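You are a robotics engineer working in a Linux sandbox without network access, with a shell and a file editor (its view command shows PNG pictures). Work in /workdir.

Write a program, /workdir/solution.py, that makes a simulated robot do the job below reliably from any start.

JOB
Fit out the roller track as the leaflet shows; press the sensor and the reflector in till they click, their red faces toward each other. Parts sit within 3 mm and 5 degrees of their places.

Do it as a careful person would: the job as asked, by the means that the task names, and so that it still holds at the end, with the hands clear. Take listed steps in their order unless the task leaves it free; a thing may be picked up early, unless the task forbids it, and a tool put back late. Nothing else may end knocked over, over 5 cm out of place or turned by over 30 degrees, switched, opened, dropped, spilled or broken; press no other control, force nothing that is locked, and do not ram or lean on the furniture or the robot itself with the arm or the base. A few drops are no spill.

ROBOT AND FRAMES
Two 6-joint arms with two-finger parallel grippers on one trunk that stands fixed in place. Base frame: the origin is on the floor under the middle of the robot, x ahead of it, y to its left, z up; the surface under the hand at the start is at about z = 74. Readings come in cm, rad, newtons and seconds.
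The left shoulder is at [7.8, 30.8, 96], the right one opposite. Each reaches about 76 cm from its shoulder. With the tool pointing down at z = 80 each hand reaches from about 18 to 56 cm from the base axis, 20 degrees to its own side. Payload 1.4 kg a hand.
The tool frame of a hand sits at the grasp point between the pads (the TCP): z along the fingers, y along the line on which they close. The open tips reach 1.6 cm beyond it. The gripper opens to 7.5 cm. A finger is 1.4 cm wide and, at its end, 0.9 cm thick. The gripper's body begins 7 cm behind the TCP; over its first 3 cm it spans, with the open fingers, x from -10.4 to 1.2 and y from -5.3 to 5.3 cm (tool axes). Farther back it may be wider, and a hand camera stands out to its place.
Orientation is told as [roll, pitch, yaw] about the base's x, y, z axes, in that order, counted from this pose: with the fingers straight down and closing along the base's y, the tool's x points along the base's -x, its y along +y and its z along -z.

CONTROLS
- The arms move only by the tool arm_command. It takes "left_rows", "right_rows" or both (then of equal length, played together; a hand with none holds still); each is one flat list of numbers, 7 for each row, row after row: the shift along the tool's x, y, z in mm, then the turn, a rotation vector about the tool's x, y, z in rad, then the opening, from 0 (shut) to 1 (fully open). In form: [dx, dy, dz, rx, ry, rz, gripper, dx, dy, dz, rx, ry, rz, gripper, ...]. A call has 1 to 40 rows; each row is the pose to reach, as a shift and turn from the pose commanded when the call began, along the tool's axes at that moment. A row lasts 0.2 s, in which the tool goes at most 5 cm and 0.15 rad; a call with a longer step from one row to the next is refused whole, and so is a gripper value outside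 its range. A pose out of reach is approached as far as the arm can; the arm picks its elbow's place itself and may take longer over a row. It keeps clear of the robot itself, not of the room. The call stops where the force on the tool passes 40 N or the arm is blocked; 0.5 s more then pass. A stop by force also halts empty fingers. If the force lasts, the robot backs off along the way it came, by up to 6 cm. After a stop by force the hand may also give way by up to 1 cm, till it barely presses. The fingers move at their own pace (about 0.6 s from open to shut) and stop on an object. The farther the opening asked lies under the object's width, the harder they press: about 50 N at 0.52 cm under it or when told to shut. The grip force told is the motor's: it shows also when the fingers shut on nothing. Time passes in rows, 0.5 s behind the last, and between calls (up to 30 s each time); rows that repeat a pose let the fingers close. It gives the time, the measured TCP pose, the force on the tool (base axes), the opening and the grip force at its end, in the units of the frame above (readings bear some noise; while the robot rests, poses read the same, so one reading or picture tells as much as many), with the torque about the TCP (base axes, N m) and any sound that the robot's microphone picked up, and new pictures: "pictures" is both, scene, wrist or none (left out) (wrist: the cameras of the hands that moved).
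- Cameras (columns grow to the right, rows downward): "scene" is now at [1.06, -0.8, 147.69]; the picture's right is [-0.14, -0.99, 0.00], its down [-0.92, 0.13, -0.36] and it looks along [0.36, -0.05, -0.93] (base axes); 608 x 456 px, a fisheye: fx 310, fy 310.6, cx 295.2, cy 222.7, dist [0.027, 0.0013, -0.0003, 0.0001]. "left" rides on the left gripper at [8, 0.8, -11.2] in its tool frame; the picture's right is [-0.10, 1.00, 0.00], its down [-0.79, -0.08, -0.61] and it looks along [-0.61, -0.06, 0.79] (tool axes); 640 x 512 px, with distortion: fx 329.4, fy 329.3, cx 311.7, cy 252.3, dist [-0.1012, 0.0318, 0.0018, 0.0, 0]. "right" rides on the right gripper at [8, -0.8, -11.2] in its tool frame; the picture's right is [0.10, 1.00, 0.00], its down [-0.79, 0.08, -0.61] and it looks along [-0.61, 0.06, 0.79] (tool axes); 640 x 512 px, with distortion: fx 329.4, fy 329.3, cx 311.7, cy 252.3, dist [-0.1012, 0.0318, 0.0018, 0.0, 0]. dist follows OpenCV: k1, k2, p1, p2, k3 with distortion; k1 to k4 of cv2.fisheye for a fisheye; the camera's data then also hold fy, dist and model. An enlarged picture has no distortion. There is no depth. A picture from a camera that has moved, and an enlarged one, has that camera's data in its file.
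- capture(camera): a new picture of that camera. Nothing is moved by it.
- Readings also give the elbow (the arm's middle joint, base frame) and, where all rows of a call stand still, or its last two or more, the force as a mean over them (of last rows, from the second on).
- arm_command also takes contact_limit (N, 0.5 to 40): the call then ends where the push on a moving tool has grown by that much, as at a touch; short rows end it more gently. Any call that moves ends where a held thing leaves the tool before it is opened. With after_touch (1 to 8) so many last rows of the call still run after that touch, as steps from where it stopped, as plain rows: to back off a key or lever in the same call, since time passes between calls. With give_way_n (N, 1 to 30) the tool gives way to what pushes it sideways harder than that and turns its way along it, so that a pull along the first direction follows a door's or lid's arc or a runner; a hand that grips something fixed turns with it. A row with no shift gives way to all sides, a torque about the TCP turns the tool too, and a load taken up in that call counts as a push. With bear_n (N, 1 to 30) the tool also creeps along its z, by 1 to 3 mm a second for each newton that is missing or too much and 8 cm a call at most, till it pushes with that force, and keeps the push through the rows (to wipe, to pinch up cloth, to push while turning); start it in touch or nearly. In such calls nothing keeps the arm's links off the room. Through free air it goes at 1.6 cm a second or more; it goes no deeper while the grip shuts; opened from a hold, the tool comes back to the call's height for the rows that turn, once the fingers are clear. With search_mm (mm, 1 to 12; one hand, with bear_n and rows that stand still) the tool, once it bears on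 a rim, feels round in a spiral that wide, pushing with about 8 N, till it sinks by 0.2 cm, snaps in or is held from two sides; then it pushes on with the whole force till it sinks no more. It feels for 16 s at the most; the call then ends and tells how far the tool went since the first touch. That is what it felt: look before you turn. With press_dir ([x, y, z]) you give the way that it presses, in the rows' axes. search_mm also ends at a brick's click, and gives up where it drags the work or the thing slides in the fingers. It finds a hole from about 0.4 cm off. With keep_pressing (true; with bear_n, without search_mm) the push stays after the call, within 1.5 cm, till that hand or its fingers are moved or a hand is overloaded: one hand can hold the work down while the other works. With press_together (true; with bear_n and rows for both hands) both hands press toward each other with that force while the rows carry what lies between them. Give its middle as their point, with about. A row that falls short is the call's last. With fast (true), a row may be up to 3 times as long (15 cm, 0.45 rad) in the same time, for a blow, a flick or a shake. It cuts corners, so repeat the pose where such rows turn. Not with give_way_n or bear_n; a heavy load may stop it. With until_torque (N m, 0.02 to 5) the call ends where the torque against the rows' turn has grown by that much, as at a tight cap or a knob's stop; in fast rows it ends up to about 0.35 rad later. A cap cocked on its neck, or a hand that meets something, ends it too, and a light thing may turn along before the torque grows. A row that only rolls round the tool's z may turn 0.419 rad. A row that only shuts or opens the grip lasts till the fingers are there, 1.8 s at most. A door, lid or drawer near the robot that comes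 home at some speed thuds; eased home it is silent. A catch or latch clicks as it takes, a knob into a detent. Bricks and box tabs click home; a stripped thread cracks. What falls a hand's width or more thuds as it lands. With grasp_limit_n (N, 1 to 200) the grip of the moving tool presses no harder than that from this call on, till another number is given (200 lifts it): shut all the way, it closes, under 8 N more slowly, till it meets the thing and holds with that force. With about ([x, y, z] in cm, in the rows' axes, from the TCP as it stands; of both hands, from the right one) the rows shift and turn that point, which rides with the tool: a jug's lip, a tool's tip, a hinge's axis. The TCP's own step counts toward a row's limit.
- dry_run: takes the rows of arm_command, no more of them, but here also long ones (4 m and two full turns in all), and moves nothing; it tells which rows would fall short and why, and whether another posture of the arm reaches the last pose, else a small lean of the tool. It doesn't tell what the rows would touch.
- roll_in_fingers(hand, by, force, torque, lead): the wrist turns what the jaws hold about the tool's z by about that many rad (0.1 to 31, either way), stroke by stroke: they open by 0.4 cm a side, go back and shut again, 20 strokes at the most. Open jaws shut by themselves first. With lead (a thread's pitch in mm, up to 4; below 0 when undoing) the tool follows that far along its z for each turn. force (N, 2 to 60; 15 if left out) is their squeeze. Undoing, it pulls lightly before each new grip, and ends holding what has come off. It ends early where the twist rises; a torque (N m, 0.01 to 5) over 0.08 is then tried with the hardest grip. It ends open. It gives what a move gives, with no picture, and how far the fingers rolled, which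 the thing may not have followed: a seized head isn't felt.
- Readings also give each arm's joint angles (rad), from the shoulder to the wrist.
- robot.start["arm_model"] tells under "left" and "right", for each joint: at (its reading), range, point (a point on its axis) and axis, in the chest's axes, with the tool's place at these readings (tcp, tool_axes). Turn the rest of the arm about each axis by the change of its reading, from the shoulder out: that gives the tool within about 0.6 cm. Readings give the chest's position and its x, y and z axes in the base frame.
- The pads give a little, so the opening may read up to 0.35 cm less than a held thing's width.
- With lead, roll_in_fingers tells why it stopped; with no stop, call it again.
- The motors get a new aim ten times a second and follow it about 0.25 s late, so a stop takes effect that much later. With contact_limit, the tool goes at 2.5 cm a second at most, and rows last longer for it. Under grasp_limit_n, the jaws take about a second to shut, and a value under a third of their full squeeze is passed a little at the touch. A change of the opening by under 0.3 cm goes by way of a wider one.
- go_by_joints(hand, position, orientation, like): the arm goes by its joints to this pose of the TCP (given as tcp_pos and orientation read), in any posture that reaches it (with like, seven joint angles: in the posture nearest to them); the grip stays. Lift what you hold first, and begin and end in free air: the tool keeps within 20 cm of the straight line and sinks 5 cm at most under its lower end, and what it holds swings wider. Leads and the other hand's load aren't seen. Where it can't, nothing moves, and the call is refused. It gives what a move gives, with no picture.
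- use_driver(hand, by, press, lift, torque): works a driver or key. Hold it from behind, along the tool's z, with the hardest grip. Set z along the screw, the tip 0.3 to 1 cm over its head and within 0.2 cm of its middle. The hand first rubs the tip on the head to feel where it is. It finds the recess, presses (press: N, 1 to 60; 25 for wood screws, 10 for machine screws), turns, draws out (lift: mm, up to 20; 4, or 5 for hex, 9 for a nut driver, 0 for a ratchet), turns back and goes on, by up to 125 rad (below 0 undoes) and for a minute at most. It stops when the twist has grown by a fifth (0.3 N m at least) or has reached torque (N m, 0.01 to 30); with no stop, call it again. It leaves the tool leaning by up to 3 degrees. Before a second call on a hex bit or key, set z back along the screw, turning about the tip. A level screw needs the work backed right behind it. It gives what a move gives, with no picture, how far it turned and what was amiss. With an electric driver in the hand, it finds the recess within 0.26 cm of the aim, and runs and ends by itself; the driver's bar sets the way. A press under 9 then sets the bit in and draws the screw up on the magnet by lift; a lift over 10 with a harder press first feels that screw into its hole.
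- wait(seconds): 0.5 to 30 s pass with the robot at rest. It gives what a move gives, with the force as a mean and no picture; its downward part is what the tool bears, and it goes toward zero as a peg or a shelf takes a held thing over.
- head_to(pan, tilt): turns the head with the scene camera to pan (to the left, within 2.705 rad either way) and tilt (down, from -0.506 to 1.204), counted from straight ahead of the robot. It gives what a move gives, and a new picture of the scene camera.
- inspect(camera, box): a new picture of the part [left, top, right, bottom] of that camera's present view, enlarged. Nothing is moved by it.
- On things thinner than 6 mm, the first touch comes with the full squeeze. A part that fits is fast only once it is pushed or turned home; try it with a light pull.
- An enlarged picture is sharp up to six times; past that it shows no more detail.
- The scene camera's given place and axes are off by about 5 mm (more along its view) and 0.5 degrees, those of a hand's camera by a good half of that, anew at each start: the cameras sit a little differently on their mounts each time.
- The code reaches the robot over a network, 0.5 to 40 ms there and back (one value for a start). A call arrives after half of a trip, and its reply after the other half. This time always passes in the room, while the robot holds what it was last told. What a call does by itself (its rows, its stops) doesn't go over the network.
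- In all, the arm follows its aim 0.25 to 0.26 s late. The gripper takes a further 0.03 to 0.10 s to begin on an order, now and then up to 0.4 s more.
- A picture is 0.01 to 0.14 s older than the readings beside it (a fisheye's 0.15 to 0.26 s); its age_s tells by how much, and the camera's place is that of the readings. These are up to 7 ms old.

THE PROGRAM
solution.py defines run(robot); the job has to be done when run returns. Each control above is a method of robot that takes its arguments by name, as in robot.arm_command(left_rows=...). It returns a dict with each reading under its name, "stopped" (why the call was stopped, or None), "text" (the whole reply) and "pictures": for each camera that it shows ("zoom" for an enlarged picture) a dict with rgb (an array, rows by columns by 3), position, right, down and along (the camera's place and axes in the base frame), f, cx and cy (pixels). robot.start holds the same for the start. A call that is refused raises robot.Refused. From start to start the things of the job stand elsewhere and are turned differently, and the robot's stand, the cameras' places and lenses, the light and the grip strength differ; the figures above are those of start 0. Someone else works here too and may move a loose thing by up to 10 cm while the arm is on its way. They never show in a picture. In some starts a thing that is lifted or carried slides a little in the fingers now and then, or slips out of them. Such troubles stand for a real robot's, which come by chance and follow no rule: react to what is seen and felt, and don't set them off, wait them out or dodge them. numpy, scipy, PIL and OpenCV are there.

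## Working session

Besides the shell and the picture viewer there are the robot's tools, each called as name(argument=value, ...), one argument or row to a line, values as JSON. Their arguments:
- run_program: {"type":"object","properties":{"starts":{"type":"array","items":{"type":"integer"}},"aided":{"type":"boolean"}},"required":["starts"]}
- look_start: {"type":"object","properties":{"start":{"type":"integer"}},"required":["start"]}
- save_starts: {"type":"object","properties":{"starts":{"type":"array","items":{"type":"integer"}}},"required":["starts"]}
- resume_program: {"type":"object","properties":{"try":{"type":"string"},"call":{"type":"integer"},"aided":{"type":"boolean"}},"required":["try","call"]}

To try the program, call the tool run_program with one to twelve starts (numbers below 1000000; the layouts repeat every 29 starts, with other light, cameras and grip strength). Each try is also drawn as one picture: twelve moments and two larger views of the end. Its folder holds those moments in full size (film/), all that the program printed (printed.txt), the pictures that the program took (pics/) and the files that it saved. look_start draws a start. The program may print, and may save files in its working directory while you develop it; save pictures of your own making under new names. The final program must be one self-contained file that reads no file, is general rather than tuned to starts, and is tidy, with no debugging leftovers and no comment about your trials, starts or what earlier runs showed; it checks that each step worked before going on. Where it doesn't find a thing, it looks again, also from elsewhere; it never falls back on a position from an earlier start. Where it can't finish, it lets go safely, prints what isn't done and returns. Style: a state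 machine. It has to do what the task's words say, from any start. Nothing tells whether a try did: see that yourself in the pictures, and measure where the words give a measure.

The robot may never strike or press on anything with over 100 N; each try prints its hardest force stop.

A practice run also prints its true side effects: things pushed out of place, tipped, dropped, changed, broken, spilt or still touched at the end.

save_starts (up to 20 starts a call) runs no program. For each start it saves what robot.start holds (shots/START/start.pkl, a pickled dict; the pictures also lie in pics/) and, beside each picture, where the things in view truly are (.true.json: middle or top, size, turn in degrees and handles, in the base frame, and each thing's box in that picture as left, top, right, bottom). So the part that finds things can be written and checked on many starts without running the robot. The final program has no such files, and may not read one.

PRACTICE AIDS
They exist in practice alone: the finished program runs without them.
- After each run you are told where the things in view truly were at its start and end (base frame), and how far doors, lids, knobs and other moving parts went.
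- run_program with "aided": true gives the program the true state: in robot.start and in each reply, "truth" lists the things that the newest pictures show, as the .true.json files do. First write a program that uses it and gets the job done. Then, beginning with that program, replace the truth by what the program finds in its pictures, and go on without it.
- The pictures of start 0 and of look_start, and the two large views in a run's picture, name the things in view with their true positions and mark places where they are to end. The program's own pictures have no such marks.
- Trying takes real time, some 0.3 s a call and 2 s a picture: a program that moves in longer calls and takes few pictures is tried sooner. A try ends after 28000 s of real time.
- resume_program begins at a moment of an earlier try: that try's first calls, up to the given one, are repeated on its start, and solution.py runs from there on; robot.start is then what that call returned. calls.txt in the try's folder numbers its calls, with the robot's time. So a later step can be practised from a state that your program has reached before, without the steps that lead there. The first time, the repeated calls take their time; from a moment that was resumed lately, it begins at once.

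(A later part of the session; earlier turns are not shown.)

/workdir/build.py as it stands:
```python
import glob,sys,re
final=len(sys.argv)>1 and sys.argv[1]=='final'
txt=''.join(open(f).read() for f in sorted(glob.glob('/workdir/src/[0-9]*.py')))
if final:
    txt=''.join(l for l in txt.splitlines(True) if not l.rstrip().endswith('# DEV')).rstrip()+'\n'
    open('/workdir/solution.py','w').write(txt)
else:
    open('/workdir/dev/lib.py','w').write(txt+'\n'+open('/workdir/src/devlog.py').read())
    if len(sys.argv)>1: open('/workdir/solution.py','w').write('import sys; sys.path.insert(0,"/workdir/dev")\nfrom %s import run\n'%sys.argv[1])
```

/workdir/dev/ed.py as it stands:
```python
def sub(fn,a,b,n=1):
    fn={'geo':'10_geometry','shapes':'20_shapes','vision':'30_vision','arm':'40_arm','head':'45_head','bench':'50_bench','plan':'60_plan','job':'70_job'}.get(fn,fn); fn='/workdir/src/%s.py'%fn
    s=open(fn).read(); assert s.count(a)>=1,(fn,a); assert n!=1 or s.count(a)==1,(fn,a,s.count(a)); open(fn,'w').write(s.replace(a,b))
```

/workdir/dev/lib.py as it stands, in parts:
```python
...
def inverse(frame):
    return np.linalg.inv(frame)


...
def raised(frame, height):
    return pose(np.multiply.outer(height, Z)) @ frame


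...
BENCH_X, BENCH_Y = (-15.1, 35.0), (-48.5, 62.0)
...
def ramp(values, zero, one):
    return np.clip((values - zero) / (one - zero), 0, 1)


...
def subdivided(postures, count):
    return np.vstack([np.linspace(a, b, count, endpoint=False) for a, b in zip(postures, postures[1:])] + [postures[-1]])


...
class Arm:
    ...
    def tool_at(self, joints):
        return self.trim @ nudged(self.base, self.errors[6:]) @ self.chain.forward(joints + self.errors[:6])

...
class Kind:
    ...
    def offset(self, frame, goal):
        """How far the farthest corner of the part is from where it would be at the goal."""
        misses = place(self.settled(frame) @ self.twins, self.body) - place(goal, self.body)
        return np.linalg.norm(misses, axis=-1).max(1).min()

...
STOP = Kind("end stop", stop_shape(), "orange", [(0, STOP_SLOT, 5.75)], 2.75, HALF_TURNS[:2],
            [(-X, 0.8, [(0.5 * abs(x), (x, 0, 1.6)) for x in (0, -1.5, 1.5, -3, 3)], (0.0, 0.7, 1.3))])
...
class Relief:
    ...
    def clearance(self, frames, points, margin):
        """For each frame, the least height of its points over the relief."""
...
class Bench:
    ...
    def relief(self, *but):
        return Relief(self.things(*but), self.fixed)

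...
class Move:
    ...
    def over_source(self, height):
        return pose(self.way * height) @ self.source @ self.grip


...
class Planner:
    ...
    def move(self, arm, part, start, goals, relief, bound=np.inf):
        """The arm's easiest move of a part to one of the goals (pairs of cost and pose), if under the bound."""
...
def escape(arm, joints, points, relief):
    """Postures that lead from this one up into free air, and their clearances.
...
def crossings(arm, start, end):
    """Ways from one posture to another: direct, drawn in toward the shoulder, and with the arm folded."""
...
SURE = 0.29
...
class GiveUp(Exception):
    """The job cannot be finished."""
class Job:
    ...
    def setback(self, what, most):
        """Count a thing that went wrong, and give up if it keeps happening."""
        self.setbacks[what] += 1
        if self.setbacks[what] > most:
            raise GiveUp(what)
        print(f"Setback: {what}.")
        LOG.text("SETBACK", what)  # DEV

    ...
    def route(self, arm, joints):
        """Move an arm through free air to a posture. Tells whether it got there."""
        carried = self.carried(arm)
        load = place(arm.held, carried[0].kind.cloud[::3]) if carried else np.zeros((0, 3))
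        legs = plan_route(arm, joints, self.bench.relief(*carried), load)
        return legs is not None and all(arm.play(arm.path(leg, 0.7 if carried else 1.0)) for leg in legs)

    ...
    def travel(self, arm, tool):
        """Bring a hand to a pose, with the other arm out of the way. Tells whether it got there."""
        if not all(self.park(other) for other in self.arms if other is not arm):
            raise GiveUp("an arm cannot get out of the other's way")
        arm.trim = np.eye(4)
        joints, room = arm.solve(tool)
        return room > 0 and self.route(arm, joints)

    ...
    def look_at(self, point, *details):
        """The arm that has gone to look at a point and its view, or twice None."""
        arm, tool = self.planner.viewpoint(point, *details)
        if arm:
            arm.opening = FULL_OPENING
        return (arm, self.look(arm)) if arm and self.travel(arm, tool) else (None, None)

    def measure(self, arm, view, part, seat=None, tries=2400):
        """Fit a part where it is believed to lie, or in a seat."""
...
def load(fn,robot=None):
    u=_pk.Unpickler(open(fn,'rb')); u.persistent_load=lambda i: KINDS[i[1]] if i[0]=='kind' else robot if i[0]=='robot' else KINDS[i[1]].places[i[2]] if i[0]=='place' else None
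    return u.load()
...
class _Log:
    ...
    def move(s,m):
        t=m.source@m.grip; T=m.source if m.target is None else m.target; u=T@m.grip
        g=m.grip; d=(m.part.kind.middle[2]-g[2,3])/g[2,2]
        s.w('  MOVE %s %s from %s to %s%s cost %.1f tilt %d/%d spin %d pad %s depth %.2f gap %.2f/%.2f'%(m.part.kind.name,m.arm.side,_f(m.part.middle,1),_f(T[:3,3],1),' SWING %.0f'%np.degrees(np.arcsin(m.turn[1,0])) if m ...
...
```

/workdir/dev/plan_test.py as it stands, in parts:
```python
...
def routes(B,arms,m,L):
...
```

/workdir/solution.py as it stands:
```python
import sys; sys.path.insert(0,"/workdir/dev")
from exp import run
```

```bash
cd /workdir; cat src/40_arm.py
```

```text
# -------------------------------------------------------------------------------------- arms

FULL_OPENING = 7.5
JOINTS = [0, 1, 3, 4, 5, 6]


class Dropped(Exception):
    """The part has left the fingers."""


def subdivided(postures, count):
    return np.vstack([np.linspace(a, b, count, endpoint=False) for a, b in zip(postures, postures[1:])] + [postures[-1]])


def resampled(postures, efforts, shares):
    """The postures at these shares of the way, given the effort of each step from one to the next."""
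    marks = np.r_[0, np.cumsum(efforts + 1e-9)]
    return np.stack([np.interp(shares * marks[-1], marks, column) for column in postures.T], -1)


class Chain:
    """Forward and inverse kinematics of one arm in the base frame, for many postures at once."""

    def __init__(self, start, side):
        model = start["arm_model"][side]
        chest = pose(start["chest position"], Rotation.from_matrix(np.transpose(start["chest axes"])).as_matrix())
        self.zero, self.limits = np.array(model["at"])[JOINTS], np.array(model["range"])[JOINTS].T
        self.points = place(chest, np.array(model["point"])[JOINTS])
        self.axes = unit(np.array(model["axis"])[JOINTS] @ chest[:3, :3].T)
        self.tool = chest @ pose(model["tcp"], Rotation.from_matrix(np.transpose(model["tool_axes"])).as_matrix())

    def links(self, joints):
        """How each link lies, compared with the posture in which the model is given."""
        spins = turn(((joints - self.zero)[..., None] * self.axes).reshape(-1, 3)).reshape(joints.shape + (3, 3))
        steps = pose(self.points - (spins @ self.points[..., None])[..., 0], spins)
        return list(itertools.accumulate(np.moveaxis(steps, -3, 0), np.matmul))

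    def forward(self, joints):
        return self.links(joints)[-1] @ self.tool

    def jacobian(self, joints):
        links = np.array(self.links(joints))
        axes = (links[:, :3, :3] @ self.axes[..., None])[..., 0]
        levers = (links[-1] @ self.tool)[:3, 3] - place(links, self.points[:, None])[:, 0]
        return np.c_[np.cross(axes, levers), axes].T

    def backward(self, goals):
        """Joint angles for the goals, and for each whether it is reached."""
        joints, _ = self.estimate(goals)
        return self.estimate(goals @ inverse(self.forward(joints)) @ goals)

    def estimate(self, goals):
        """The closed solution: the arm lies in an upright plane, whose points are complex numbers here."""
        hub, normal, pitch_axis, roll_axis = self.points[0], self.axes[1], self.axes[4], self.axes[5]
        outward = np.cross(normal, Z)
        wrist = self.points[5] + roll_axis * (roll_axis @ (self.points[4] - self.points[5]))
        motion = goals @ inverse(self.tool)
        reach = place(motion, wrist[None])[..., 0, :] - hub
        swing = angle_about(Z, wrist - hub, reach)
        back = turn(-np.multiply.outer(swing, Z))
        hand, plane = back @ motion[..., :3, :3], outward + 1j * Z
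        tilt = angle_about(normal, np.cross(normal, roll_axis), np.cross(normal, hand @ roll_axis))
        shoulder, elbow, joint = (self.points[1:4] - hub) @ plane
        line = (back @ reach[..., None])[..., 0] @ plane - np.exp(-1j * tilt) * ((wrist - hub) @ plane - joint) - shoulder
        upper, fore = elbow - shoulder, joint - elbow
        cosine = (np.abs(line) ** 2 - abs(upper) ** 2 - abs(fore) ** 2) / (2 * abs(upper * fore))
        bend = np.arccos(np.clip(cosine, -1, 1)) - np.angle(upper / fore)
        lift = np.angle((upper + fore * np.exp(-1j * bend)) / line)
        hand = turn(-np.multiply.outer(tilt, normal)) @ hand
        lean = angle_about(pitch_axis, roll_axis, hand @ roll_axis)
        roll = angle_about(roll_axis, pitch_axis, turn(-np.multiply.outer(lean, pitch_axis)) @ hand @ pitch_axis)
        joints = self.zero + np.stack([swing * np.sign(self.axes[0, 2]), lift, bend, tilt - lift - bend, lean, roll], -1)
        return (joints + np.pi) % (2 * np.pi) - np.pi, np.abs(cosine) < 1


class Arm:
    """One arm with its gripper and camera, working in the world frame.

    The joints' readings are off by some degrees. These offsets, and the base's place, are
    learnt from pictures of the track. `aim` is the posture commanded, `held` the pose of the
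    gripped part in the tool frame.
    """

    ERROR_SPREAD = np.r_[np.array([1.0, 1.2, 1.5, 3.5, 2.0, 2.5]) * DEG, 0.7, 0.7, 0.3, np.full(3, 0.3 * DEG)]
    PLAY = spread(0.12, 0.3)
    PARKED = np.array([-1.6, 0.05, 1.7, 1.35, np.pi / 2, 0.0])

    def __init__(self, robot, side):
        self.robot, self.side, self.chain = robot, side, Chain(robot.start, side)
        self.take_readings(robot.start)
        self.aim, self.opening, self.heard = self.joints, FULL_OPENING, ""
        self.held = None
        self.mount = inverse(self.chain.forward(self.joints)) @ camera_pose(robot.start["pictures"][side])
        self.mount_spread = levered(spread(0.3, 0.25), -self.mount[:3, 3])
        self.base, self.trim, self.tint, self.sightings = np.eye(4), np.eye(4), (1, 1, 1), []
        self.errors, self.error_spread = np.zeros(12), np.diag(self.ERROR_SPREAD**2)

    def reading(self, name):
        return self.reply[f"{self.side}_{name}"]

    def take_readings(self, reply):
        """The joints' readings are rounded coarsely, so the angles are taken from the tool's pose."""
        self.reply = reply
        tool = pose(self.reading("tcp_pos"), Rotation.from_euler("xyz", self.reading("orientation")).as_matrix() @ TOOL_DOWN)
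        self.joints = self.chain.backward(tool)[0]

    @property
    def tool(self):
        return self.tool_at(self.joints)

    @property
    def shoulder(self):
        return place(self.base, self.chain.points)[0]

    def tool_at(self, joints):
        return self.trim @ nudged(self.base, self.errors[6:]) @ self.chain.forward(joints + self.errors[:6])

    def sensitivity(self, joints):
        """How the tool's pose changes with the twelve errors."""
        tool, jacobian = self.chain.forward(joints + self.errors[:6]), self.chain.jacobian(joints + self.errors[:6])
        carried = np.eye(6)
        carried[:3, 3:] = np.cross(np.eye(3), self.base[:3, :3] @ tool[:3, 3]).T
        return np.c_[np.kron(np.eye(2), self.base[:3, :3]) @ jacobian, carried]

    def doubt(self):
        """Covariance of the tool's present pose."""
        change = self.sensitivity(self.joints)
        return change @ self.error_spread @ change.T + self.PLAY

    def learn(self, tool, covariance):
        """Take in where the tool was seen to be at the present readings."""
        self.trim = np.eye(4)
        self.sightings.append((self.joints, tool, np.linalg.inv(covariance + self.PLAY)))
        for _ in range(3):
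            firmness, pull = np.diag(self.ERROR_SPREAD**-2), -self.errors / self.ERROR_SPREAD**2
            for joints, seen, weight in self.sightings:
                change, miss = self.sensitivity(joints), gap(seen, self.tool_at(joints))
                weight = weight / (1 + miss @ weight @ miss / 30)**0.5
                firmness, pull = firmness + change.T @ weight @ change, pull + change.T @ weight @ miss
            self.error_spread = np.linalg.inv(firmness)
            self.errors = self.errors + self.error_spread @ pull

    def anchor(self, tool):
        """Make the present readings stand for this pose."""
        self.trim = tool @ inverse(self.tool) @ self.trim

    def solve(self, tools):
        """Readings that put the tool at these poses, and how far (rad) they keep from any limit."""
        joints, reached = self.chain.backward(inverse(self.trim @ nudged(self.base, self.errors[6:])) @ tools)
        joints = joints - self.errors[:6]
        room = np.minimum(joints - self.chain.limits[0], self.chain.limits[1] - joints)
        room[..., 2] = 0.7 * (room[..., 2] - 0.36)
        return joints, np.where(reached, room.min(-1), -1.0)

    def play(self, path):
        """Run through a list of postures, one a row. Tells whether the arm got through.

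        A nearly straight elbow is moved more slowly, or the hand would stray from its readings.
        """
        path = np.vstack([self.aim, path])
        efforts = np.maximum(1, np.abs(np.diff(4.0 / np.maximum(path[:, 2], 0.3) ** 2)))
        path = resampled(path, efforts, span(0, efforts.sum(), 1)[1:] / efforts.sum())
        for first in range(0, len(path), 40):
            piece = path[first:first + 40]
            steps = inverse(self.chain.forward(self.aim)) @ self.chain.forward(piece)
            rows = np.c_[10 * steps[:, :3, 3], turn_vector(steps[:, :3, :3]), np.full(len(piece), self.opening / FULL_OPENING)]
            self.take_readings(self.robot.arm_command(**{f"{self.side}_rows": rows.ravel().tolist()}))
            LOG.call(self, piece, {})  # DEV
            self.heard += " ".join(re.findall("heard:.*", self.reply["text"]))
            halted = bool(self.reply["stopped"]) or "out of reach" in self.reply["text"]
            self.aim = self.joints if halted else piece[-1]
            if self.held is not None and self.reading("width") < 0.25:
                self.held = None
                raise Dropped
            if halted:
                return False
        return True

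    def path(self, postures, pace=1.0):
        """Rows through the postures, by the joints, easing in and out."""
        fine = subdivided(postures, 24)
        tools = self.chain.forward(fine)
        steps = gap(tools[1:], tools[:-1])
        efforts = np.max([np.linalg.norm(steps[:, :3], axis=1) / 4.2, np.linalg.norm(steps[:, 3:], axis=1) / 0.125,
                          np.abs(np.diff(fine, axis=0)).max(1) / 0.15], axis=0)
        rows = np.arange(int(efforts.sum() / pace) + 3)
        speeds = np.minimum(3, np.minimum(rows, rows[::-1]) + 1)
        return resampled(fine, efforts, np.cumsum(speeds) / speeds.sum())

    def aims(self, steps):
        """Postures that lie by these small steps (world axes) from the one commanded."""
        return self.solve(nudged(self.tool_at(self.aim), steps))[0]

    def shift(self, step, pace=0.6):
        """Move the command along a straight line, by at most `pace` a row."""
        count = int(max(np.linalg.norm(step[:3]), 12 * np.linalg.norm(step[3:])) / pace) + 1
        return self.play(self.aims(np.outer(np.arange(1, count + 1) / count, step)))

    def glide(self, tool, pace=0.6):
        return self.shift(gap(tool, self.tool), pace)

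    def rise(self, height, pace=0.4):
        return self.shift(np.r_[height * Z, 0, 0, 0], pace)

    def lag(self):
        """The step from where the tool is to where it is told to be."""
        return gap(self.tool_at(self.aim), self.tool)

    def lower(self, tool, stride=0.25, way=Z):
        """Go down to a pose by short steps, each of which also mends the sideways error.

        The joints stick and slip, so this is more exact than corrections at rest.
        Tells whether the tool got there or is held up.
        """
        for _ in range(30):
            miss = gap(tool, self.tool)
            ahead = -miss[:3] @ way
            if ahead < 0.12:
                return True
            step = 0.6 * miss
            step[:3] += way * (0.6 * ahead - min(ahead, stride))
            if self.lag()[:3] @ way < -0.75 or not self.shift(step, stride / 5):
                break
        return False

    def wiggle(self, radius, turns=5):
        """Circle round in a widening spiral and back to the middle."""
        share = np.arange(1, 7 * turns + 5) / (7 * turns)
        angles, radii = 2 * np.pi * turns * share, radius * np.interp(share, [0, 1, share[-1]], [0.2, 1, 0])
        return self.play(self.aims(np.c_[radii * np.cos(angles), radii * np.sin(angles), np.zeros((len(share), 4))]))

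    def set_opening(self, width):
        self.opening = float(np.clip(width, 0, FULL_OPENING))
        self.play([self.aim] * 4)

    def look(self):
        picture = self.robot.capture(camera=self.side)["pictures"][self.side]
        return View(picture, self.tool @ self.mount, self.tint)

    def hand(self):
        """The gripper, as something that blocks the sight."""
        return self.tool, finger_solids(self.reading("width")) + [PALM]

    def find_mount(self, view):
        """Refine the camera's place on the gripper from the outline of the open fingers."""
        fingers = Shape(finger_solids(self.reading("width"), 3), step=0.15)
        view.camera = self.mount
        view.nearness = view.void.copy()
        view.nearness[int(view.centre[1] + 0.2 * view.f):] = 9
        found = fit_widely(view, fingers, np.eye(4), self.mount_spread)
        if found.edges > 0.3:
            self.mount = inverse(found.pose) @ self.mount
            self.mount_spread = found.covariance + spread(0.03, 0.05)
        LOG.fit("mount", view, fingers, found)  # DEV
        view.camera = self.tool @ self.mount
```

```bash
cd /workdir; cat src/30_vision.py
```

```text
# ------------------------------------------------------------------------------------ vision


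def camera_pose(picture):
    axes = np.array([picture["right"], picture["down"], picture["along"]]).T
    return pose(picture["position"], Rotation.from_matrix(axes).as_matrix())


def lens(picture, rays):
    """Pixels of the camera's own, distorted picture for rays in its axes."""
    x, y = rays[..., 0] / rays[..., 2], rays[..., 1] / rays[..., 2]
    k, square = picture.get("dist"), x * x + y * y
    if picture.get("model") == "fisheye":
        radius = np.sqrt(square) + 1e-12
        angle = np.arctan(radius)
        scale = angle * np.polyval([k[3], k[2], k[1], k[0], 1], angle**2) / radius
        x, y = x * scale, y * scale
    elif k is not None:
        scale = np.polyval([k[4], k[1], k[0], 1], square)
        x, y = (x * scale + 2 * k[2] * x * y + k[3] * (square + 2 * x * x),
                y * scale + 2 * k[3] * x * y + k[2] * (square + 2 * y * y))
    return np.stack([picture["f"] * x + picture["cx"], picture.get("fy", picture["f"]) * y + picture["cy"]], -1)


def sample(image, pixels, how=cv2.INTER_LINEAR, outside=0.0):
    """The image's values at an array of pixels."""
    flat = pixels.reshape(-1, 2).astype(np.float32)
    padded = np.pad(flat, ((0, -len(flat) % 256 + 256), (0, 0))).reshape(-1, 256, 2)
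    values = cv2.remap(image, padded, None, how, borderValue=(outside,) * 4)
    return values.reshape((-1,) + image.shape[2:])[:len(flat)].reshape(pixels.shape[:-1] + image.shape[2:])


def ramp(values, zero, one):
    return np.clip((values - zero) / (one - zero), 0, 1)


def mosaic(wide, pieces, f=1300.0):
    """One picture out of enlarged pieces of a wide one, with their brightness evened out."""
    frames = [np.array([[-p["cx"], -p["cy"]], [p["rgb"].shape[1] - p["cx"], p["rgb"].shape[0] - p["cy"]]]) * f / p["f"] for p in pieces]
    low, high = np.min(frames, (0, 1)), np.max(frames, (0, 1))
    columns, rows = (high - low).astype(int)
    total, weight = np.zeros((rows, columns, 3), np.float32), np.full((rows, columns, 1), 1e-6, np.float32)
    for piece in pieces:
        height, width = piece["rgb"].shape[:2]
        probes = lattice(span(8, width - 8, 12), span(8, height - 8, 12), [0])
        rays = (probes - (piece["cx"], piece["cy"], -piece["f"])) / piece["f"]
        gain = np.median((sample(wide["rgb"], lens(wide, rays)) + 1.0) / (sample(piece["rgb"], probes[:, :2]) + 1.0), 0)
        scale = f / piece["f"]
        warp = np.array([[scale, 0, -low[0] - scale * piece["cx"]], [0, scale, -low[1] - scale * piece["cy"]]])
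        feather = np.minimum.outer(*[np.minimum(np.arange(n), np.arange(n)[::-1]) ** 2 for n in (height, width)]).astype(np.float32)
        feather = cv2.warpAffine(feather, warp, (columns, rows))[..., None]
        total += feather * gain * cv2.warpAffine(piece["rgb"], warp, (columns, rows), flags=cv2.INTER_CUBIC, borderMode=cv2.BORDER_REPLICATE)
        weight += feather
    return {"rgb": np.clip(total / weight, 0, 255).astype(np.uint8), "f": f, "cx": -low[0], "cy": -low[1], "blank": weight[..., 0] < 9}


def doubled(normals):
    """Directions with their angle doubled, so that opposite ones become equal."""
    return np.c_[normals[:, 0] ** 2 - normals[:, 1] ** 2, 2 * normals[:, 0] * normals[:, 1]].astype(np.float32)


class View:
    """A picture with its lens distortion removed, the camera's pose, and what blocks its sight."""

    def __init__(self, picture, camera, tint=(1, 1, 1)):
        border = 0 if picture.get("dist") is None else 24
        rows, columns = picture["rgb"].shape[:2]
        self.camera, self.tint, self.f = camera, np.float32(tint), float(picture["f"])
        self.centre = np.array([picture["cx"], picture["cy"]]) + border
        self.size = (rows + 2 * border, columns + 2 * border)
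        source = lens(picture, self.rays(0, self.size[0], 0, self.size[1])).astype(np.float32)
        self.rgb = cv2.remap(picture["rgb"], source, None, cv2.INTER_CUBIC, borderMode=cv2.BORDER_REPLICATE)
        self.tones = cv2.GaussianBlur(16 * np.sqrt(self.rgb.astype(np.float32) + 8), (0, 0), 0.6)
        blank = ((source < 3) | (source > (columns - 4, rows - 4))).any(-1) | picture.get("blank", False)
        self.void = 9 * blank.astype(np.float32)
        self.nearness = self.void
        self.known = np.zeros(self.size + (3,), np.float32)
        self.cache, self.least_paint = {}, 0.0

    def rays(self, top, bottom, left, right):
        u, v = np.meshgrid(np.arange(left, right) - self.centre[0], np.arange(top, bottom) - self.centre[1])
        return np.dstack([u / self.f, v / self.f, np.ones(u.shape)]).astype(np.float32)

    @property
    def eye(self):
        return self.camera[:3, 3]

    def project(self, points):
        """Pixels and depths of world points."""
        seen = local(self.camera, points)
        depth = np.maximum(seen[..., 2], 0.2)
        return seen[..., :2] / depth[..., None] * self.f + self.centre, depth

    def block(self, things):
        """Note what stands in the way: pairs of a pose and solids. Nearness is one over depth."""
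        nearness = self.void.copy()
        for frame, solids in things:
            into = inverse(self.camera) @ frame
            for solid in solids:
                pixels, depth = self.project(place(frame, solid.corners))
                low, high = np.zeros(2), np.array(self.size[::-1])
                if depth.min() > 0.2:
                    low, high = np.maximum(low, pixels.min(0)), np.minimum(high, pixels.max(0) + 2)
                (left, top), (right, bottom) = low.astype(int), high.astype(int)
                if left >= right or top >= bottom or depth.max() <= 0.2:
                    continue
                normals = solid.normals @ into[:3, :3].T
                heights = solid.offsets - normals @ into[:3, 3]
                slopes = self.rays(top, bottom, left, right) @ (-normals / (heights[:, None] + 1e-9)).T.astype(np.float32)
                front = slopes[..., heights > 0].min(-1, initial=9)
                back = slopes[..., heights <= 0].max(-1, initial=0)
                window = nearness[top:bottom, left:right]
                np.maximum(window, np.where(front > back, front, 0), out=window)
        self.nearness = cv2.dilate(nearness, np.ones((7, 7), np.uint8))
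        return self

    def explain(self, shapes, faces):
        """Note the edges of known shapes, and printed faces, so that they are not taken for parts."""
        for frame, shape in shapes:
            index = shape.edges_seen(local(frame, self.eye))
            index = index[self.shows(place(frame, shape.points[index]))]
            points, half = place(frame, shape.points[index]), shape.directions[index] @ frame[:3, :3].T
            values = doubled(self.edge_normals(points, half)[1]).tolist()
            ends = [self.project(points + way * shape.step * shape.weights[index, None] * half)[0] for way in (-0.5, 0.5)]
            for a, b, value in zip(*np.round(ends).astype(int).tolist(), values):
                cv2.line(self.known, a, b, value + [0], 3)
        self.cache.pop("grain", None)
        for corners in faces:
            pixels, depth = self.project(corners)
            if depth.min() > 1:
                cv2.fillConvexPoly(self.known, cv2.convexHull(np.round(pixels).astype(np.int32)), (0, 0, 1))
        return self

    def novelty(self, pixels, normals):
        """How far edges at these pixels are left unexplained by what is known, from 0 to 1."""
        known = sample(self.known, pixels, cv2.INTER_NEAREST)
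        return 1 - np.maximum(ramp((known[:, :2] * doubled(normals)).sum(1), 0.5, 0.8), 0.7 * known[:, 2])

    def shows(self, points, slack=0.4):
        pixels, depth = self.project(points)
        return sample(self.nearness, pixels, cv2.INTER_NEAREST, 9) * np.maximum(depth - slack, 0.2) < 1

    def edge_normals(self, points, directions):
        pixels = self.project(points)[0]
        along = unit(self.project(points + 0.02 * directions)[0] - pixels)
        return pixels, along[..., ::-1] * (-1, 1)

    def edges_near(self, pixels, normals, reach):
        """Offset and contrast of the likeliest edge across each pixel, within `reach` pixels."""
        steps = span(-reach - 1, reach + 1, 0.5)
        lines = pixels[:, None] + steps[:, None] * normals[:, None]
        along = normals[:, None, ::-1] * (1, -1)
        profile = sum(sample(self.tones, lines + k * along, cv2.INTER_CUBIC) for k in (-1.5, 0, 1.5)) / 3
        slope = np.sqrt(((profile[:, 2:] - profile[:, :-2]) ** 2).mean(-1))
        before, here, after = slope[:, :-2], slope[:, 1:-1], slope[:, 2:]
        steps = steps[2:-2]
        merit = ((here >= before) & (here > after)) * np.sqrt(here) * np.exp(-0.5 * (steps / (0.6 * reach)) ** 2)
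        best = (np.arange(len(pixels)), merit.argmax(1))
        found = merit[best] > 0
        fine = 0.25 * (before - after)[best] / np.minimum((before - 2 * here + after)[best], -1e-6)
        return steps[best[1]] + np.where(found, fine, 0), here[best] * found

    def grain(self, blur):
        """Edge direction (as a doubled angle) times edge strength, blurred by so many pixels."""
        if "grain" not in self.cache:
            dx, dy = cv2.Sobel(self.tones, -1, 1, 0) / 8, cv2.Sobel(self.tones, -1, 0, 1) / 8
            grain = np.dstack([(dx * dx - dy * dy).mean(-1), (2 * dx * dy).mean(-1)])
            self.cache["grain"] = grain / ((dx * dx + dy * dy).mean(-1, keepdims=True) + 9) * (self.void == 0)[..., None]
            explained = np.maximum(ramp((unit(grain) * self.known[..., :2]).sum(-1), 0.5, 0.8), self.known[..., 2])
            self.cache["grain"] *= 1 - 0.85 * explained[..., None]
        return cv2.GaussianBlur(self.cache["grain"], (0, 0), blur)

    def measure_tint(self, otherwise):
        """The camera's colour cast, from the track's grey rails, if enough of them shows."""
        points = lattice([-5.7, 5.7], span(-15, 15, 0.4), [RAIL_TOP])
        colours = sample(self.rgb, self.project(points[self.shows(points)])[0]) + 1.0
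        return np.float32(np.median(colours / colours.mean(1, keepdims=True), 0) if len(colours) > 30 else otherwise)

    def paint(self, name):
        """How much each pixel looks like the paint, from 0 to 1."""
        if "hsv" not in self.cache:
            self.cache["hsv"] = cv2.split(cv2.cvtColor(cv2.GaussianBlur(self.rgb / self.tint, (3, 3), 0), cv2.COLOR_RGB2HSV))
        if name not in self.cache:
            hue, saturation, value = self.cache["hsv"]
            if name in HUES:
                middle, half = HUES[name]
                off = np.abs((hue - middle + 180) % 360 - 180)
                likeness = ramp(off, half + 6, half) * ramp(saturation, 0.35, 0.5) * ramp(value, 20, 35)
            elif name in ("black", "dark"):
                likeness = ramp(value, 85, 55) if name == "black" else ramp(value, 130, 85)
            elif name == "mat":
                likeness = ramp(np.abs(hue - 145), 55, 40) * ramp(saturation, 0.1, 0.18)
            elif name == "white":
                likeness = ramp(saturation, 0.5, 0.3) * (1 - 0.7 * self.paint("mat")) * (0.6 * ramp(value, 40, 70) + 0.4 * ramp(value, 110, 170))
            else:
                likeness = ramp(saturation, 0.32, 0.22) * (1 - self.paint("mat")) * ramp(value, 35, 60)
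            self.cache[name] = likeness.astype(np.float32)
        return self.cache[name]


HUES = {"red": (0, 10), "glass": (5, 22), "orange": (13, 8), "yellow": (46, 10), "blue": (212, 14)}


class Fit:
    """A shape's pose as a view shows it."""

    def __init__(self, frame, covariance, edges=0.0, paint=0.0, share=0.0):
        self.pose, self.covariance = frame, covariance
        self.edges, self.paint, self.share = edges, paint, share

    @property
    def merit(self):
        return self.edges * self.paint * self.share**0.3


def fit(view, shape, start, covariance, reaches=(6, 4, 3, 2, 2), expected=None):
    """Draw a shape's edges onto those of the picture, with a prior about `expected`."""
    frame, prior = start, np.linalg.inv(covariance)
    expected = start if expected is None else expected
    firmness, eye, seen = prior, np.full(3, np.inf), None
    for reach in reaches:
        if np.linalg.norm(local(frame, view.eye) - eye) > 0.4:
            eye = local(frame, view.eye)
            seen = shape.edges_seen(eye)
        index = seen[view.shows(place(frame, shape.points[seen]))]
        if len(index) < 8:
            return Fit(start, covariance)
        pixels, normals = view.edge_normals(place(frame, shape.points[index]), shape.directions[index] @ frame[:3, :3].T)
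        offsets, contrast = view.edges_near(pixels, normals, reach)
        targets = pixels + offsets[:, None] * normals
        weights = shape.weights[index] * contrast**2 / (contrast**2 + 25)
        for _ in range(3):
            points = place(frame, shape.points[index])
            pixels, depth = view.project(points)
            misses = ((targets - pixels) * normals).sum(1)
            pull = np.c_[normals * view.f, -((pixels - view.centre) * normals).sum(1)] @ view.camera[:3, :3].T / depth[:, None]
            jacobian = np.c_[pull, np.cross(points - frame[:3, 3], pull)]
            robust = weights / (1 + (misses / (0.25 * reach)) ** 2) / (0.6 * reach) ** 2
            firmness = jacobian.T @ (robust[:, None] * jacobian) + prior
            frame = nudged(frame, np.linalg.solve(firmness, jacobian.T @ (robust * misses) + prior @ gap(expected, frame)))
    counted = shape.weights[index] * view.novelty(pixels, normals)
    matched = counted * contrast**2 / (contrast**2 + 12) * np.exp(-0.5 * (misses / 0.9) ** 2)
    return Fit(frame, np.linalg.inv(firmness), all_round(pixels, normals, matched, counted),
               max(paint_match(view, shape, frame), view.least_paint), shape.weights[index].sum() / shape.weights[seen].sum())


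def all_round(pixels, normals, matched, counted):
    """The share of edges that match, counting for less if one of the four sides has none."""
    outward = pixels - pixels.mean(0)
    normals = normals * np.sign((normals * outward).sum(1, keepdims=True) + 1e-9)
    along, across = np.linalg.eigh(outward.T @ outward)[1].T
    side = np.round(np.arctan2(normals @ across, normals @ along) / (np.pi / 2)).astype(int) % 4
    shares = (np.bincount(side, matched, 4) + 0.6) / (np.bincount(side, counted, 4) + 2)
    return np.sqrt(matched.sum() / (counted.sum() + 8) * np.sqrt(np.prod(np.sort(shares)[:2])))


def paint_match(view, shape, frame):
    """How well the picture has the shape's colours where its faces would be."""
    if not len(shape.spots):
        return 1.0
    index = shape.spots_seen(local(frame, view.eye))
    index = index[view.shows(place(frame, shape.spots[index]))]
    pixels = view.project(place(frame, shape.spots[index]))[0]
    match, total = 0.0, 1e-6
    for name in np.unique(shape.paints[index]):
        values = sample(view.paint(name), pixels[shape.paints[index] == name])
        weight = np.sqrt(len(values))
        match, total = match + weight * values.mean(), total + weight
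    return match / total


def outline_scores(view, grain, shape, frames):
    """How well the picture's edges agree with the shape at each of some nearby poses."""
    middle = frames[len(frames) // 2]
    index = shape.edges_seen(local(middle, view.eye))
    ticks = np.cumsum(shape.weights[index])
    index = index[np.searchsorted(ticks, np.linspace(0.5, ticks[-1] - 0.5, int(min(48 + ticks[-1] / 6, ticks[-1]))))]
    normals = view.edge_normals(place(middle, shape.points[index]), shape.directions[index] @ middle[:3, :3].T)[1]
    into = (inverse(view.camera) @ frames).astype(np.float32)
    points = np.c_[shape.points[index], np.ones(len(index))].T.astype(np.float32)
    x, y, depth = (into[:, row] @ points for row in range(3))
    scale = view.f / np.maximum(depth, 0.5)
    u, v = x * scale + float(view.centre[0]), y * scale + float(view.centre[1])
    shown = cv2.remap(view.nearness, u, v, cv2.INTER_NEAREST, borderValue=9) * (depth - 0.4) < 1
    agreement = cv2.remap(grain, u, v, cv2.INTER_NEAREST) * shown[..., None]
    return agreement.reshape(len(frames), -1) @ doubled(normals).ravel() / (shown.sum(1) + 0.3 * len(index))


def best_apart(shape, frames, scores, count, distance):
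    """The best of the poses, leaving out those that put the shape about where a better one does."""
    order = np.argsort(-scores)[:150 * count]
    size = np.abs(shape.corners).max(0)
    marks, chosen = place(frames[order], np.diag(size)), []
    while len(order) and len(chosen) < count:
        chosen.append(frames[order[0]])
        apart = np.linalg.norm(marks - marks[0], axis=2).max(1) > distance
        order, marks = order[apart], marks[apart]
    return chosen


def fit_widely(view, shape, expected, covariance, tries=2400, count=6):
    """Fit a shape whose pose may be too far off for its edges to be matched at once.

    Random poses are scored on a blurred picture; the best are narrowed down on sharper ones.
    """
    steps = np.random.default_rng(0).multivariate_normal(np.zeros(6), 1.3 * covariance, tries)
    marks = shape.points[view.shows(place(expected, shape.points), slack=np.inf)]
    marks = marks[::len(marks) // 60 + 1]
    if not len(marks):
        return Fit(expected, covariance)
    moved = view.project(place(nudged(expected, steps[:60]), marks))[0] - view.project(place(expected, marks))[0]
    blur, starts = np.clip(np.median(np.linalg.norm(moved, axis=-1)) / 3.5, 2.0, 8.0), [expected]
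    while blur > 1:
        frames = np.vstack([nudged(start, piece) for start, piece in zip(starts, np.array_split(steps, len(starts)))])
        frames[tries // 2] = expected
        scores = outline_scores(view, view.grain(blur), shape, frames)
        starts = best_apart(shape, frames, scores, 20 if 0.55 * blur > 1 else count, 0.1 * blur)
        blur, steps = 0.55 * blur, 0.45 * steps
    fits = [fit(view, shape, start, covariance, (3, 2, 2), expected) for start in starts]
    best = max(fits, key=lambda found: found.merit)
    fits = [best] + [fit(view, shape, start, covariance, expected=expected) for start in (expected, best.pose)]
    return max(fits, key=lambda found: found.merit)


def fit_either(view, shape, beliefs, tries=2400):
    """Fit by each belief (a pose and its covariance). A later one has to fit clearly better to win.

    Each fit is also tried shifted sideways, since a highlight or a shadow may have passed for an edge.
    """
    fits = []
    for expected, covariance in beliefs:
        found = fit_widely(view, shape, expected, covariance, tries)
        across = unit(np.cross(found.pose[:3, np.ptp(shape.corners, axis=0).argmax()], found.pose[:3, 3] - view.eye))
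        shifts = np.outer([-1.2, -0.6, 0.6, 1.2], across) * np.sqrt(across @ covariance[:3, :3] @ across)
        shifted = max((fit(view, shape, start, covariance, (4, 3, 2, 2), expected) for start in pose(shifts) @ found.pose), key=lambda other: other.merit)
        fits.append(shifted if shifted.merit > 1.1 * found.merit else found)
    return max(enumerate(fits), key=lambda entry: entry[1].merit * 0.9 ** entry[0])[1]


def search(view, shape, spots, attitudes, count, middle=np.zeros(3), step=0.3):
    """The poses at which the outline agrees best, trying every attitude with the middle at every spot."""
    spots = spots[view.shows(spots, slack=np.inf)]
    if not len(spots):
        return []
    distance = np.median(view.project(spots)[1])
    grain = view.grain(np.clip(0.55 * step * view.f / distance, 1.0, 4.0))
    cells = np.unique(np.floor(spots[:, :2] / (step * (10 + 0.4 * distance))), axis=0, return_inverse=True)[1].ravel()
    frames, scores = [], []
    for group, attitude in itertools.product(range(cells.max() + 1), attitudes):
        tried = pose(spots[cells == group] - attitude @ middle, attitude)
        score = outline_scores(view, grain, shape, tried)
        best = np.argsort(-score)[:25]
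        frames.append(tried[best])
        scores.append(score[best])
    return best_apart(shape, np.vstack(frames), np.concatenate(scores), count, 1.5)
```

```bash
cd /workdir; export OMP_NUM_THREADS=1; cat > dev/e1.py <<'E'
from ed import sub
sub('plan','''    while clearances[-1] < 11 and len(postures) < 16:''','''    while clearances[-1] < 14 and len(postures) < 18:''')
sub('plan','''(np.minimum(relief.clearance(tools, points, margin), 11) for margin''','''(np.minimum(relief.clearance(tools, points, margin), 14) for margin''')
sub('plan','''    routes, escapes = [], [escape(arm, joints, points, relief) for joints in (arm.aim, goal)]
    for height in (2.5, 4.5, 7.0, 10.5):
        up, down = (postures[:1 + np.argmax(np.minimum(clearances, height))] for postures, clearances in escapes)
        for across in crossings(arm, up[-1], down[-1]):
            tools = arm.tool_at(subdivided(across, 42 // (len(across) - 1)))
            if relief.clearance(tools, points, 2.0).min() > 1.8:
                cost = tools[:, 2, 3].mean() + len(load[:1]) * 10 * ramp(tools[:, 0, 3], BENCH_X[0] + 8, BENCH_X[0]).max()
                routes.append((cost, [leg for leg in (up, across, down[::-1]) if len(leg) > 1]))
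                break
    return min(routes, key=lambda route: route[0])[1] if routes else None''','''    routes, escapes = [], [escape(arm, joints, points, relief) for joints in (arm.aim, goal)]
    for margin, heights in ((2.0, (2.5, 4.5, 7.0, 10.5)), (2.0, (13.5,)), (1.0, (4.5, 7.0, 10.5, 13.5))):
        for height in heights:
            up, down = (postures[:1 + np.argmax(np.minimum(clearances, height))] for postures, clearances in escapes)
            for across in crossings(arm, up[-1], down[-1]):
                tools = arm.tool_at(subdivided(across, 42 // (len(across) - 1)))
                if relief.clearance(tools, points, margin).min() > 0.9 * margin:
                    cost = tools[:, 2, 3].mean() + len(load[:1]) * 10 * ramp(tools[:, 0, 3], BENCH_X[0] + 8, BENCH_X[0]).max()
                    routes.append((cost, [leg for leg in (up, across, down[::-1]) if len(leg) > 1]))
                    break
        if routes:
            return min(routes, key=lambda route: route[0])[1]
    return None''')
sub('job','''        if found.merit < SURE:
            arm, view = self.look_at(part.middle, part)
            found = self.measure(arm, view, part, expected) if arm else found
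        fast = part.kind.clicks and move.seat is not None
''','''        fast = part.kind.clicks and move.seat is not None
        if found.merit < SURE or (move.seat is not None and not fast and part.kind.offset(found.pose, move.seat) > 0.5):
            other, second = self.look_at(part.middle, part, Y * (part.kind is STOP))
            if other:
                view, found = second, self.measure(other, second, part, expected)
''')
sub('job','''        if not any(self.travel(arm, raised(move.target @ inverse(arm.held), max(move.entry, 0.5) + height)) for height in (2.0, 1.2, 0.5)):
            raise GiveUp(f"there is no way to carry the {move.part.kind.name}")
        return self.align
''','''        while not any(self.travel(arm, raised(move.target @ inverse(arm.held), max(move.entry, 0.5) + height)) for height in (2.0, 1.2, 0.5)):
            self.setback(f"there is no way to carry the {move.part.kind.name}", 3)
            self.planner.failed += [move.over_source(0)] * 3
            move.target, move.seat, move.entry, move.release_gap = move.source, None, 0.0, move.gap
        return self.align
''')
E
cd dev && python e1.py && cd .. && python build.py && (python dev/plan_test.py 0 1 2 3 4 5 6 7 > /tmp/pa.txt 2>&1 & python dev/plan_test.py 8 9 10 11 12 13 14 > /tmp/pb.txt 2>&1; wait); grep -n "NO \|FAIL\|Error" /tmp/pa.txt /tmp/pb.txt; grep -E "^[0-9]+ [0-9]+s" /tmp/pa.txt /tmp/pb.txt | tr '\n' ' '
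```

```text
/tmp/pa.txt:0 34s /tmp/pa.txt:1 37s /tmp/pa.txt:2 90s /tmp/pa.txt:3 34s /tmp/pa.txt:4 26s /tmp/pa.txt:5 35s /tmp/pa.txt:6 16s /tmp/pa.txt:7 23s /tmp/pb.txt:8 15s /tmp/pb.txt:9 20s /tmp/pb.txt:10 50s /tmp/pb.txt:11 40s /tmp/pb.txt:12 10s /tmp/pb.txt:13 23s /tmp/pb.txt:14 18s 
```

```bash
cd /workdir; python build.py go; cat dev/cfg.json; cat dev/lg.sh; cat solution.py | head -20
```

```text
{}
#!/bin/bash
# lg.sh RUNDIRPREFIX : short summary of logs
for d in $(ls -d /workdir/runs/$1 2>/dev/null || ls -d /workdir/runs/$1*); do echo "### $(basename $d) $(grep '^==' $d/log.txt | tail -1)"; awk '
/MOVE/{m=$0; sub(/^ +MOVE /,"",m); shown=0; k=0; split(m,a," cost "); split(a[2],b," "); if (b[1]>8 || m~/ASIDE/) {print m; shown=1}}
/SETBACK|PRECAUTION|GIVE UP|left the tool|stopped|thud|Error|Traceback|File "/{ if(!shown){print m; shown=1} s=$0; sub(/<lib.*/,"",s); print "     L" NR ":" substr(s,1,170)}
' $d/log.txt; done
import sys; sys.path.insert(0,"/workdir/dev")
from go import run
```

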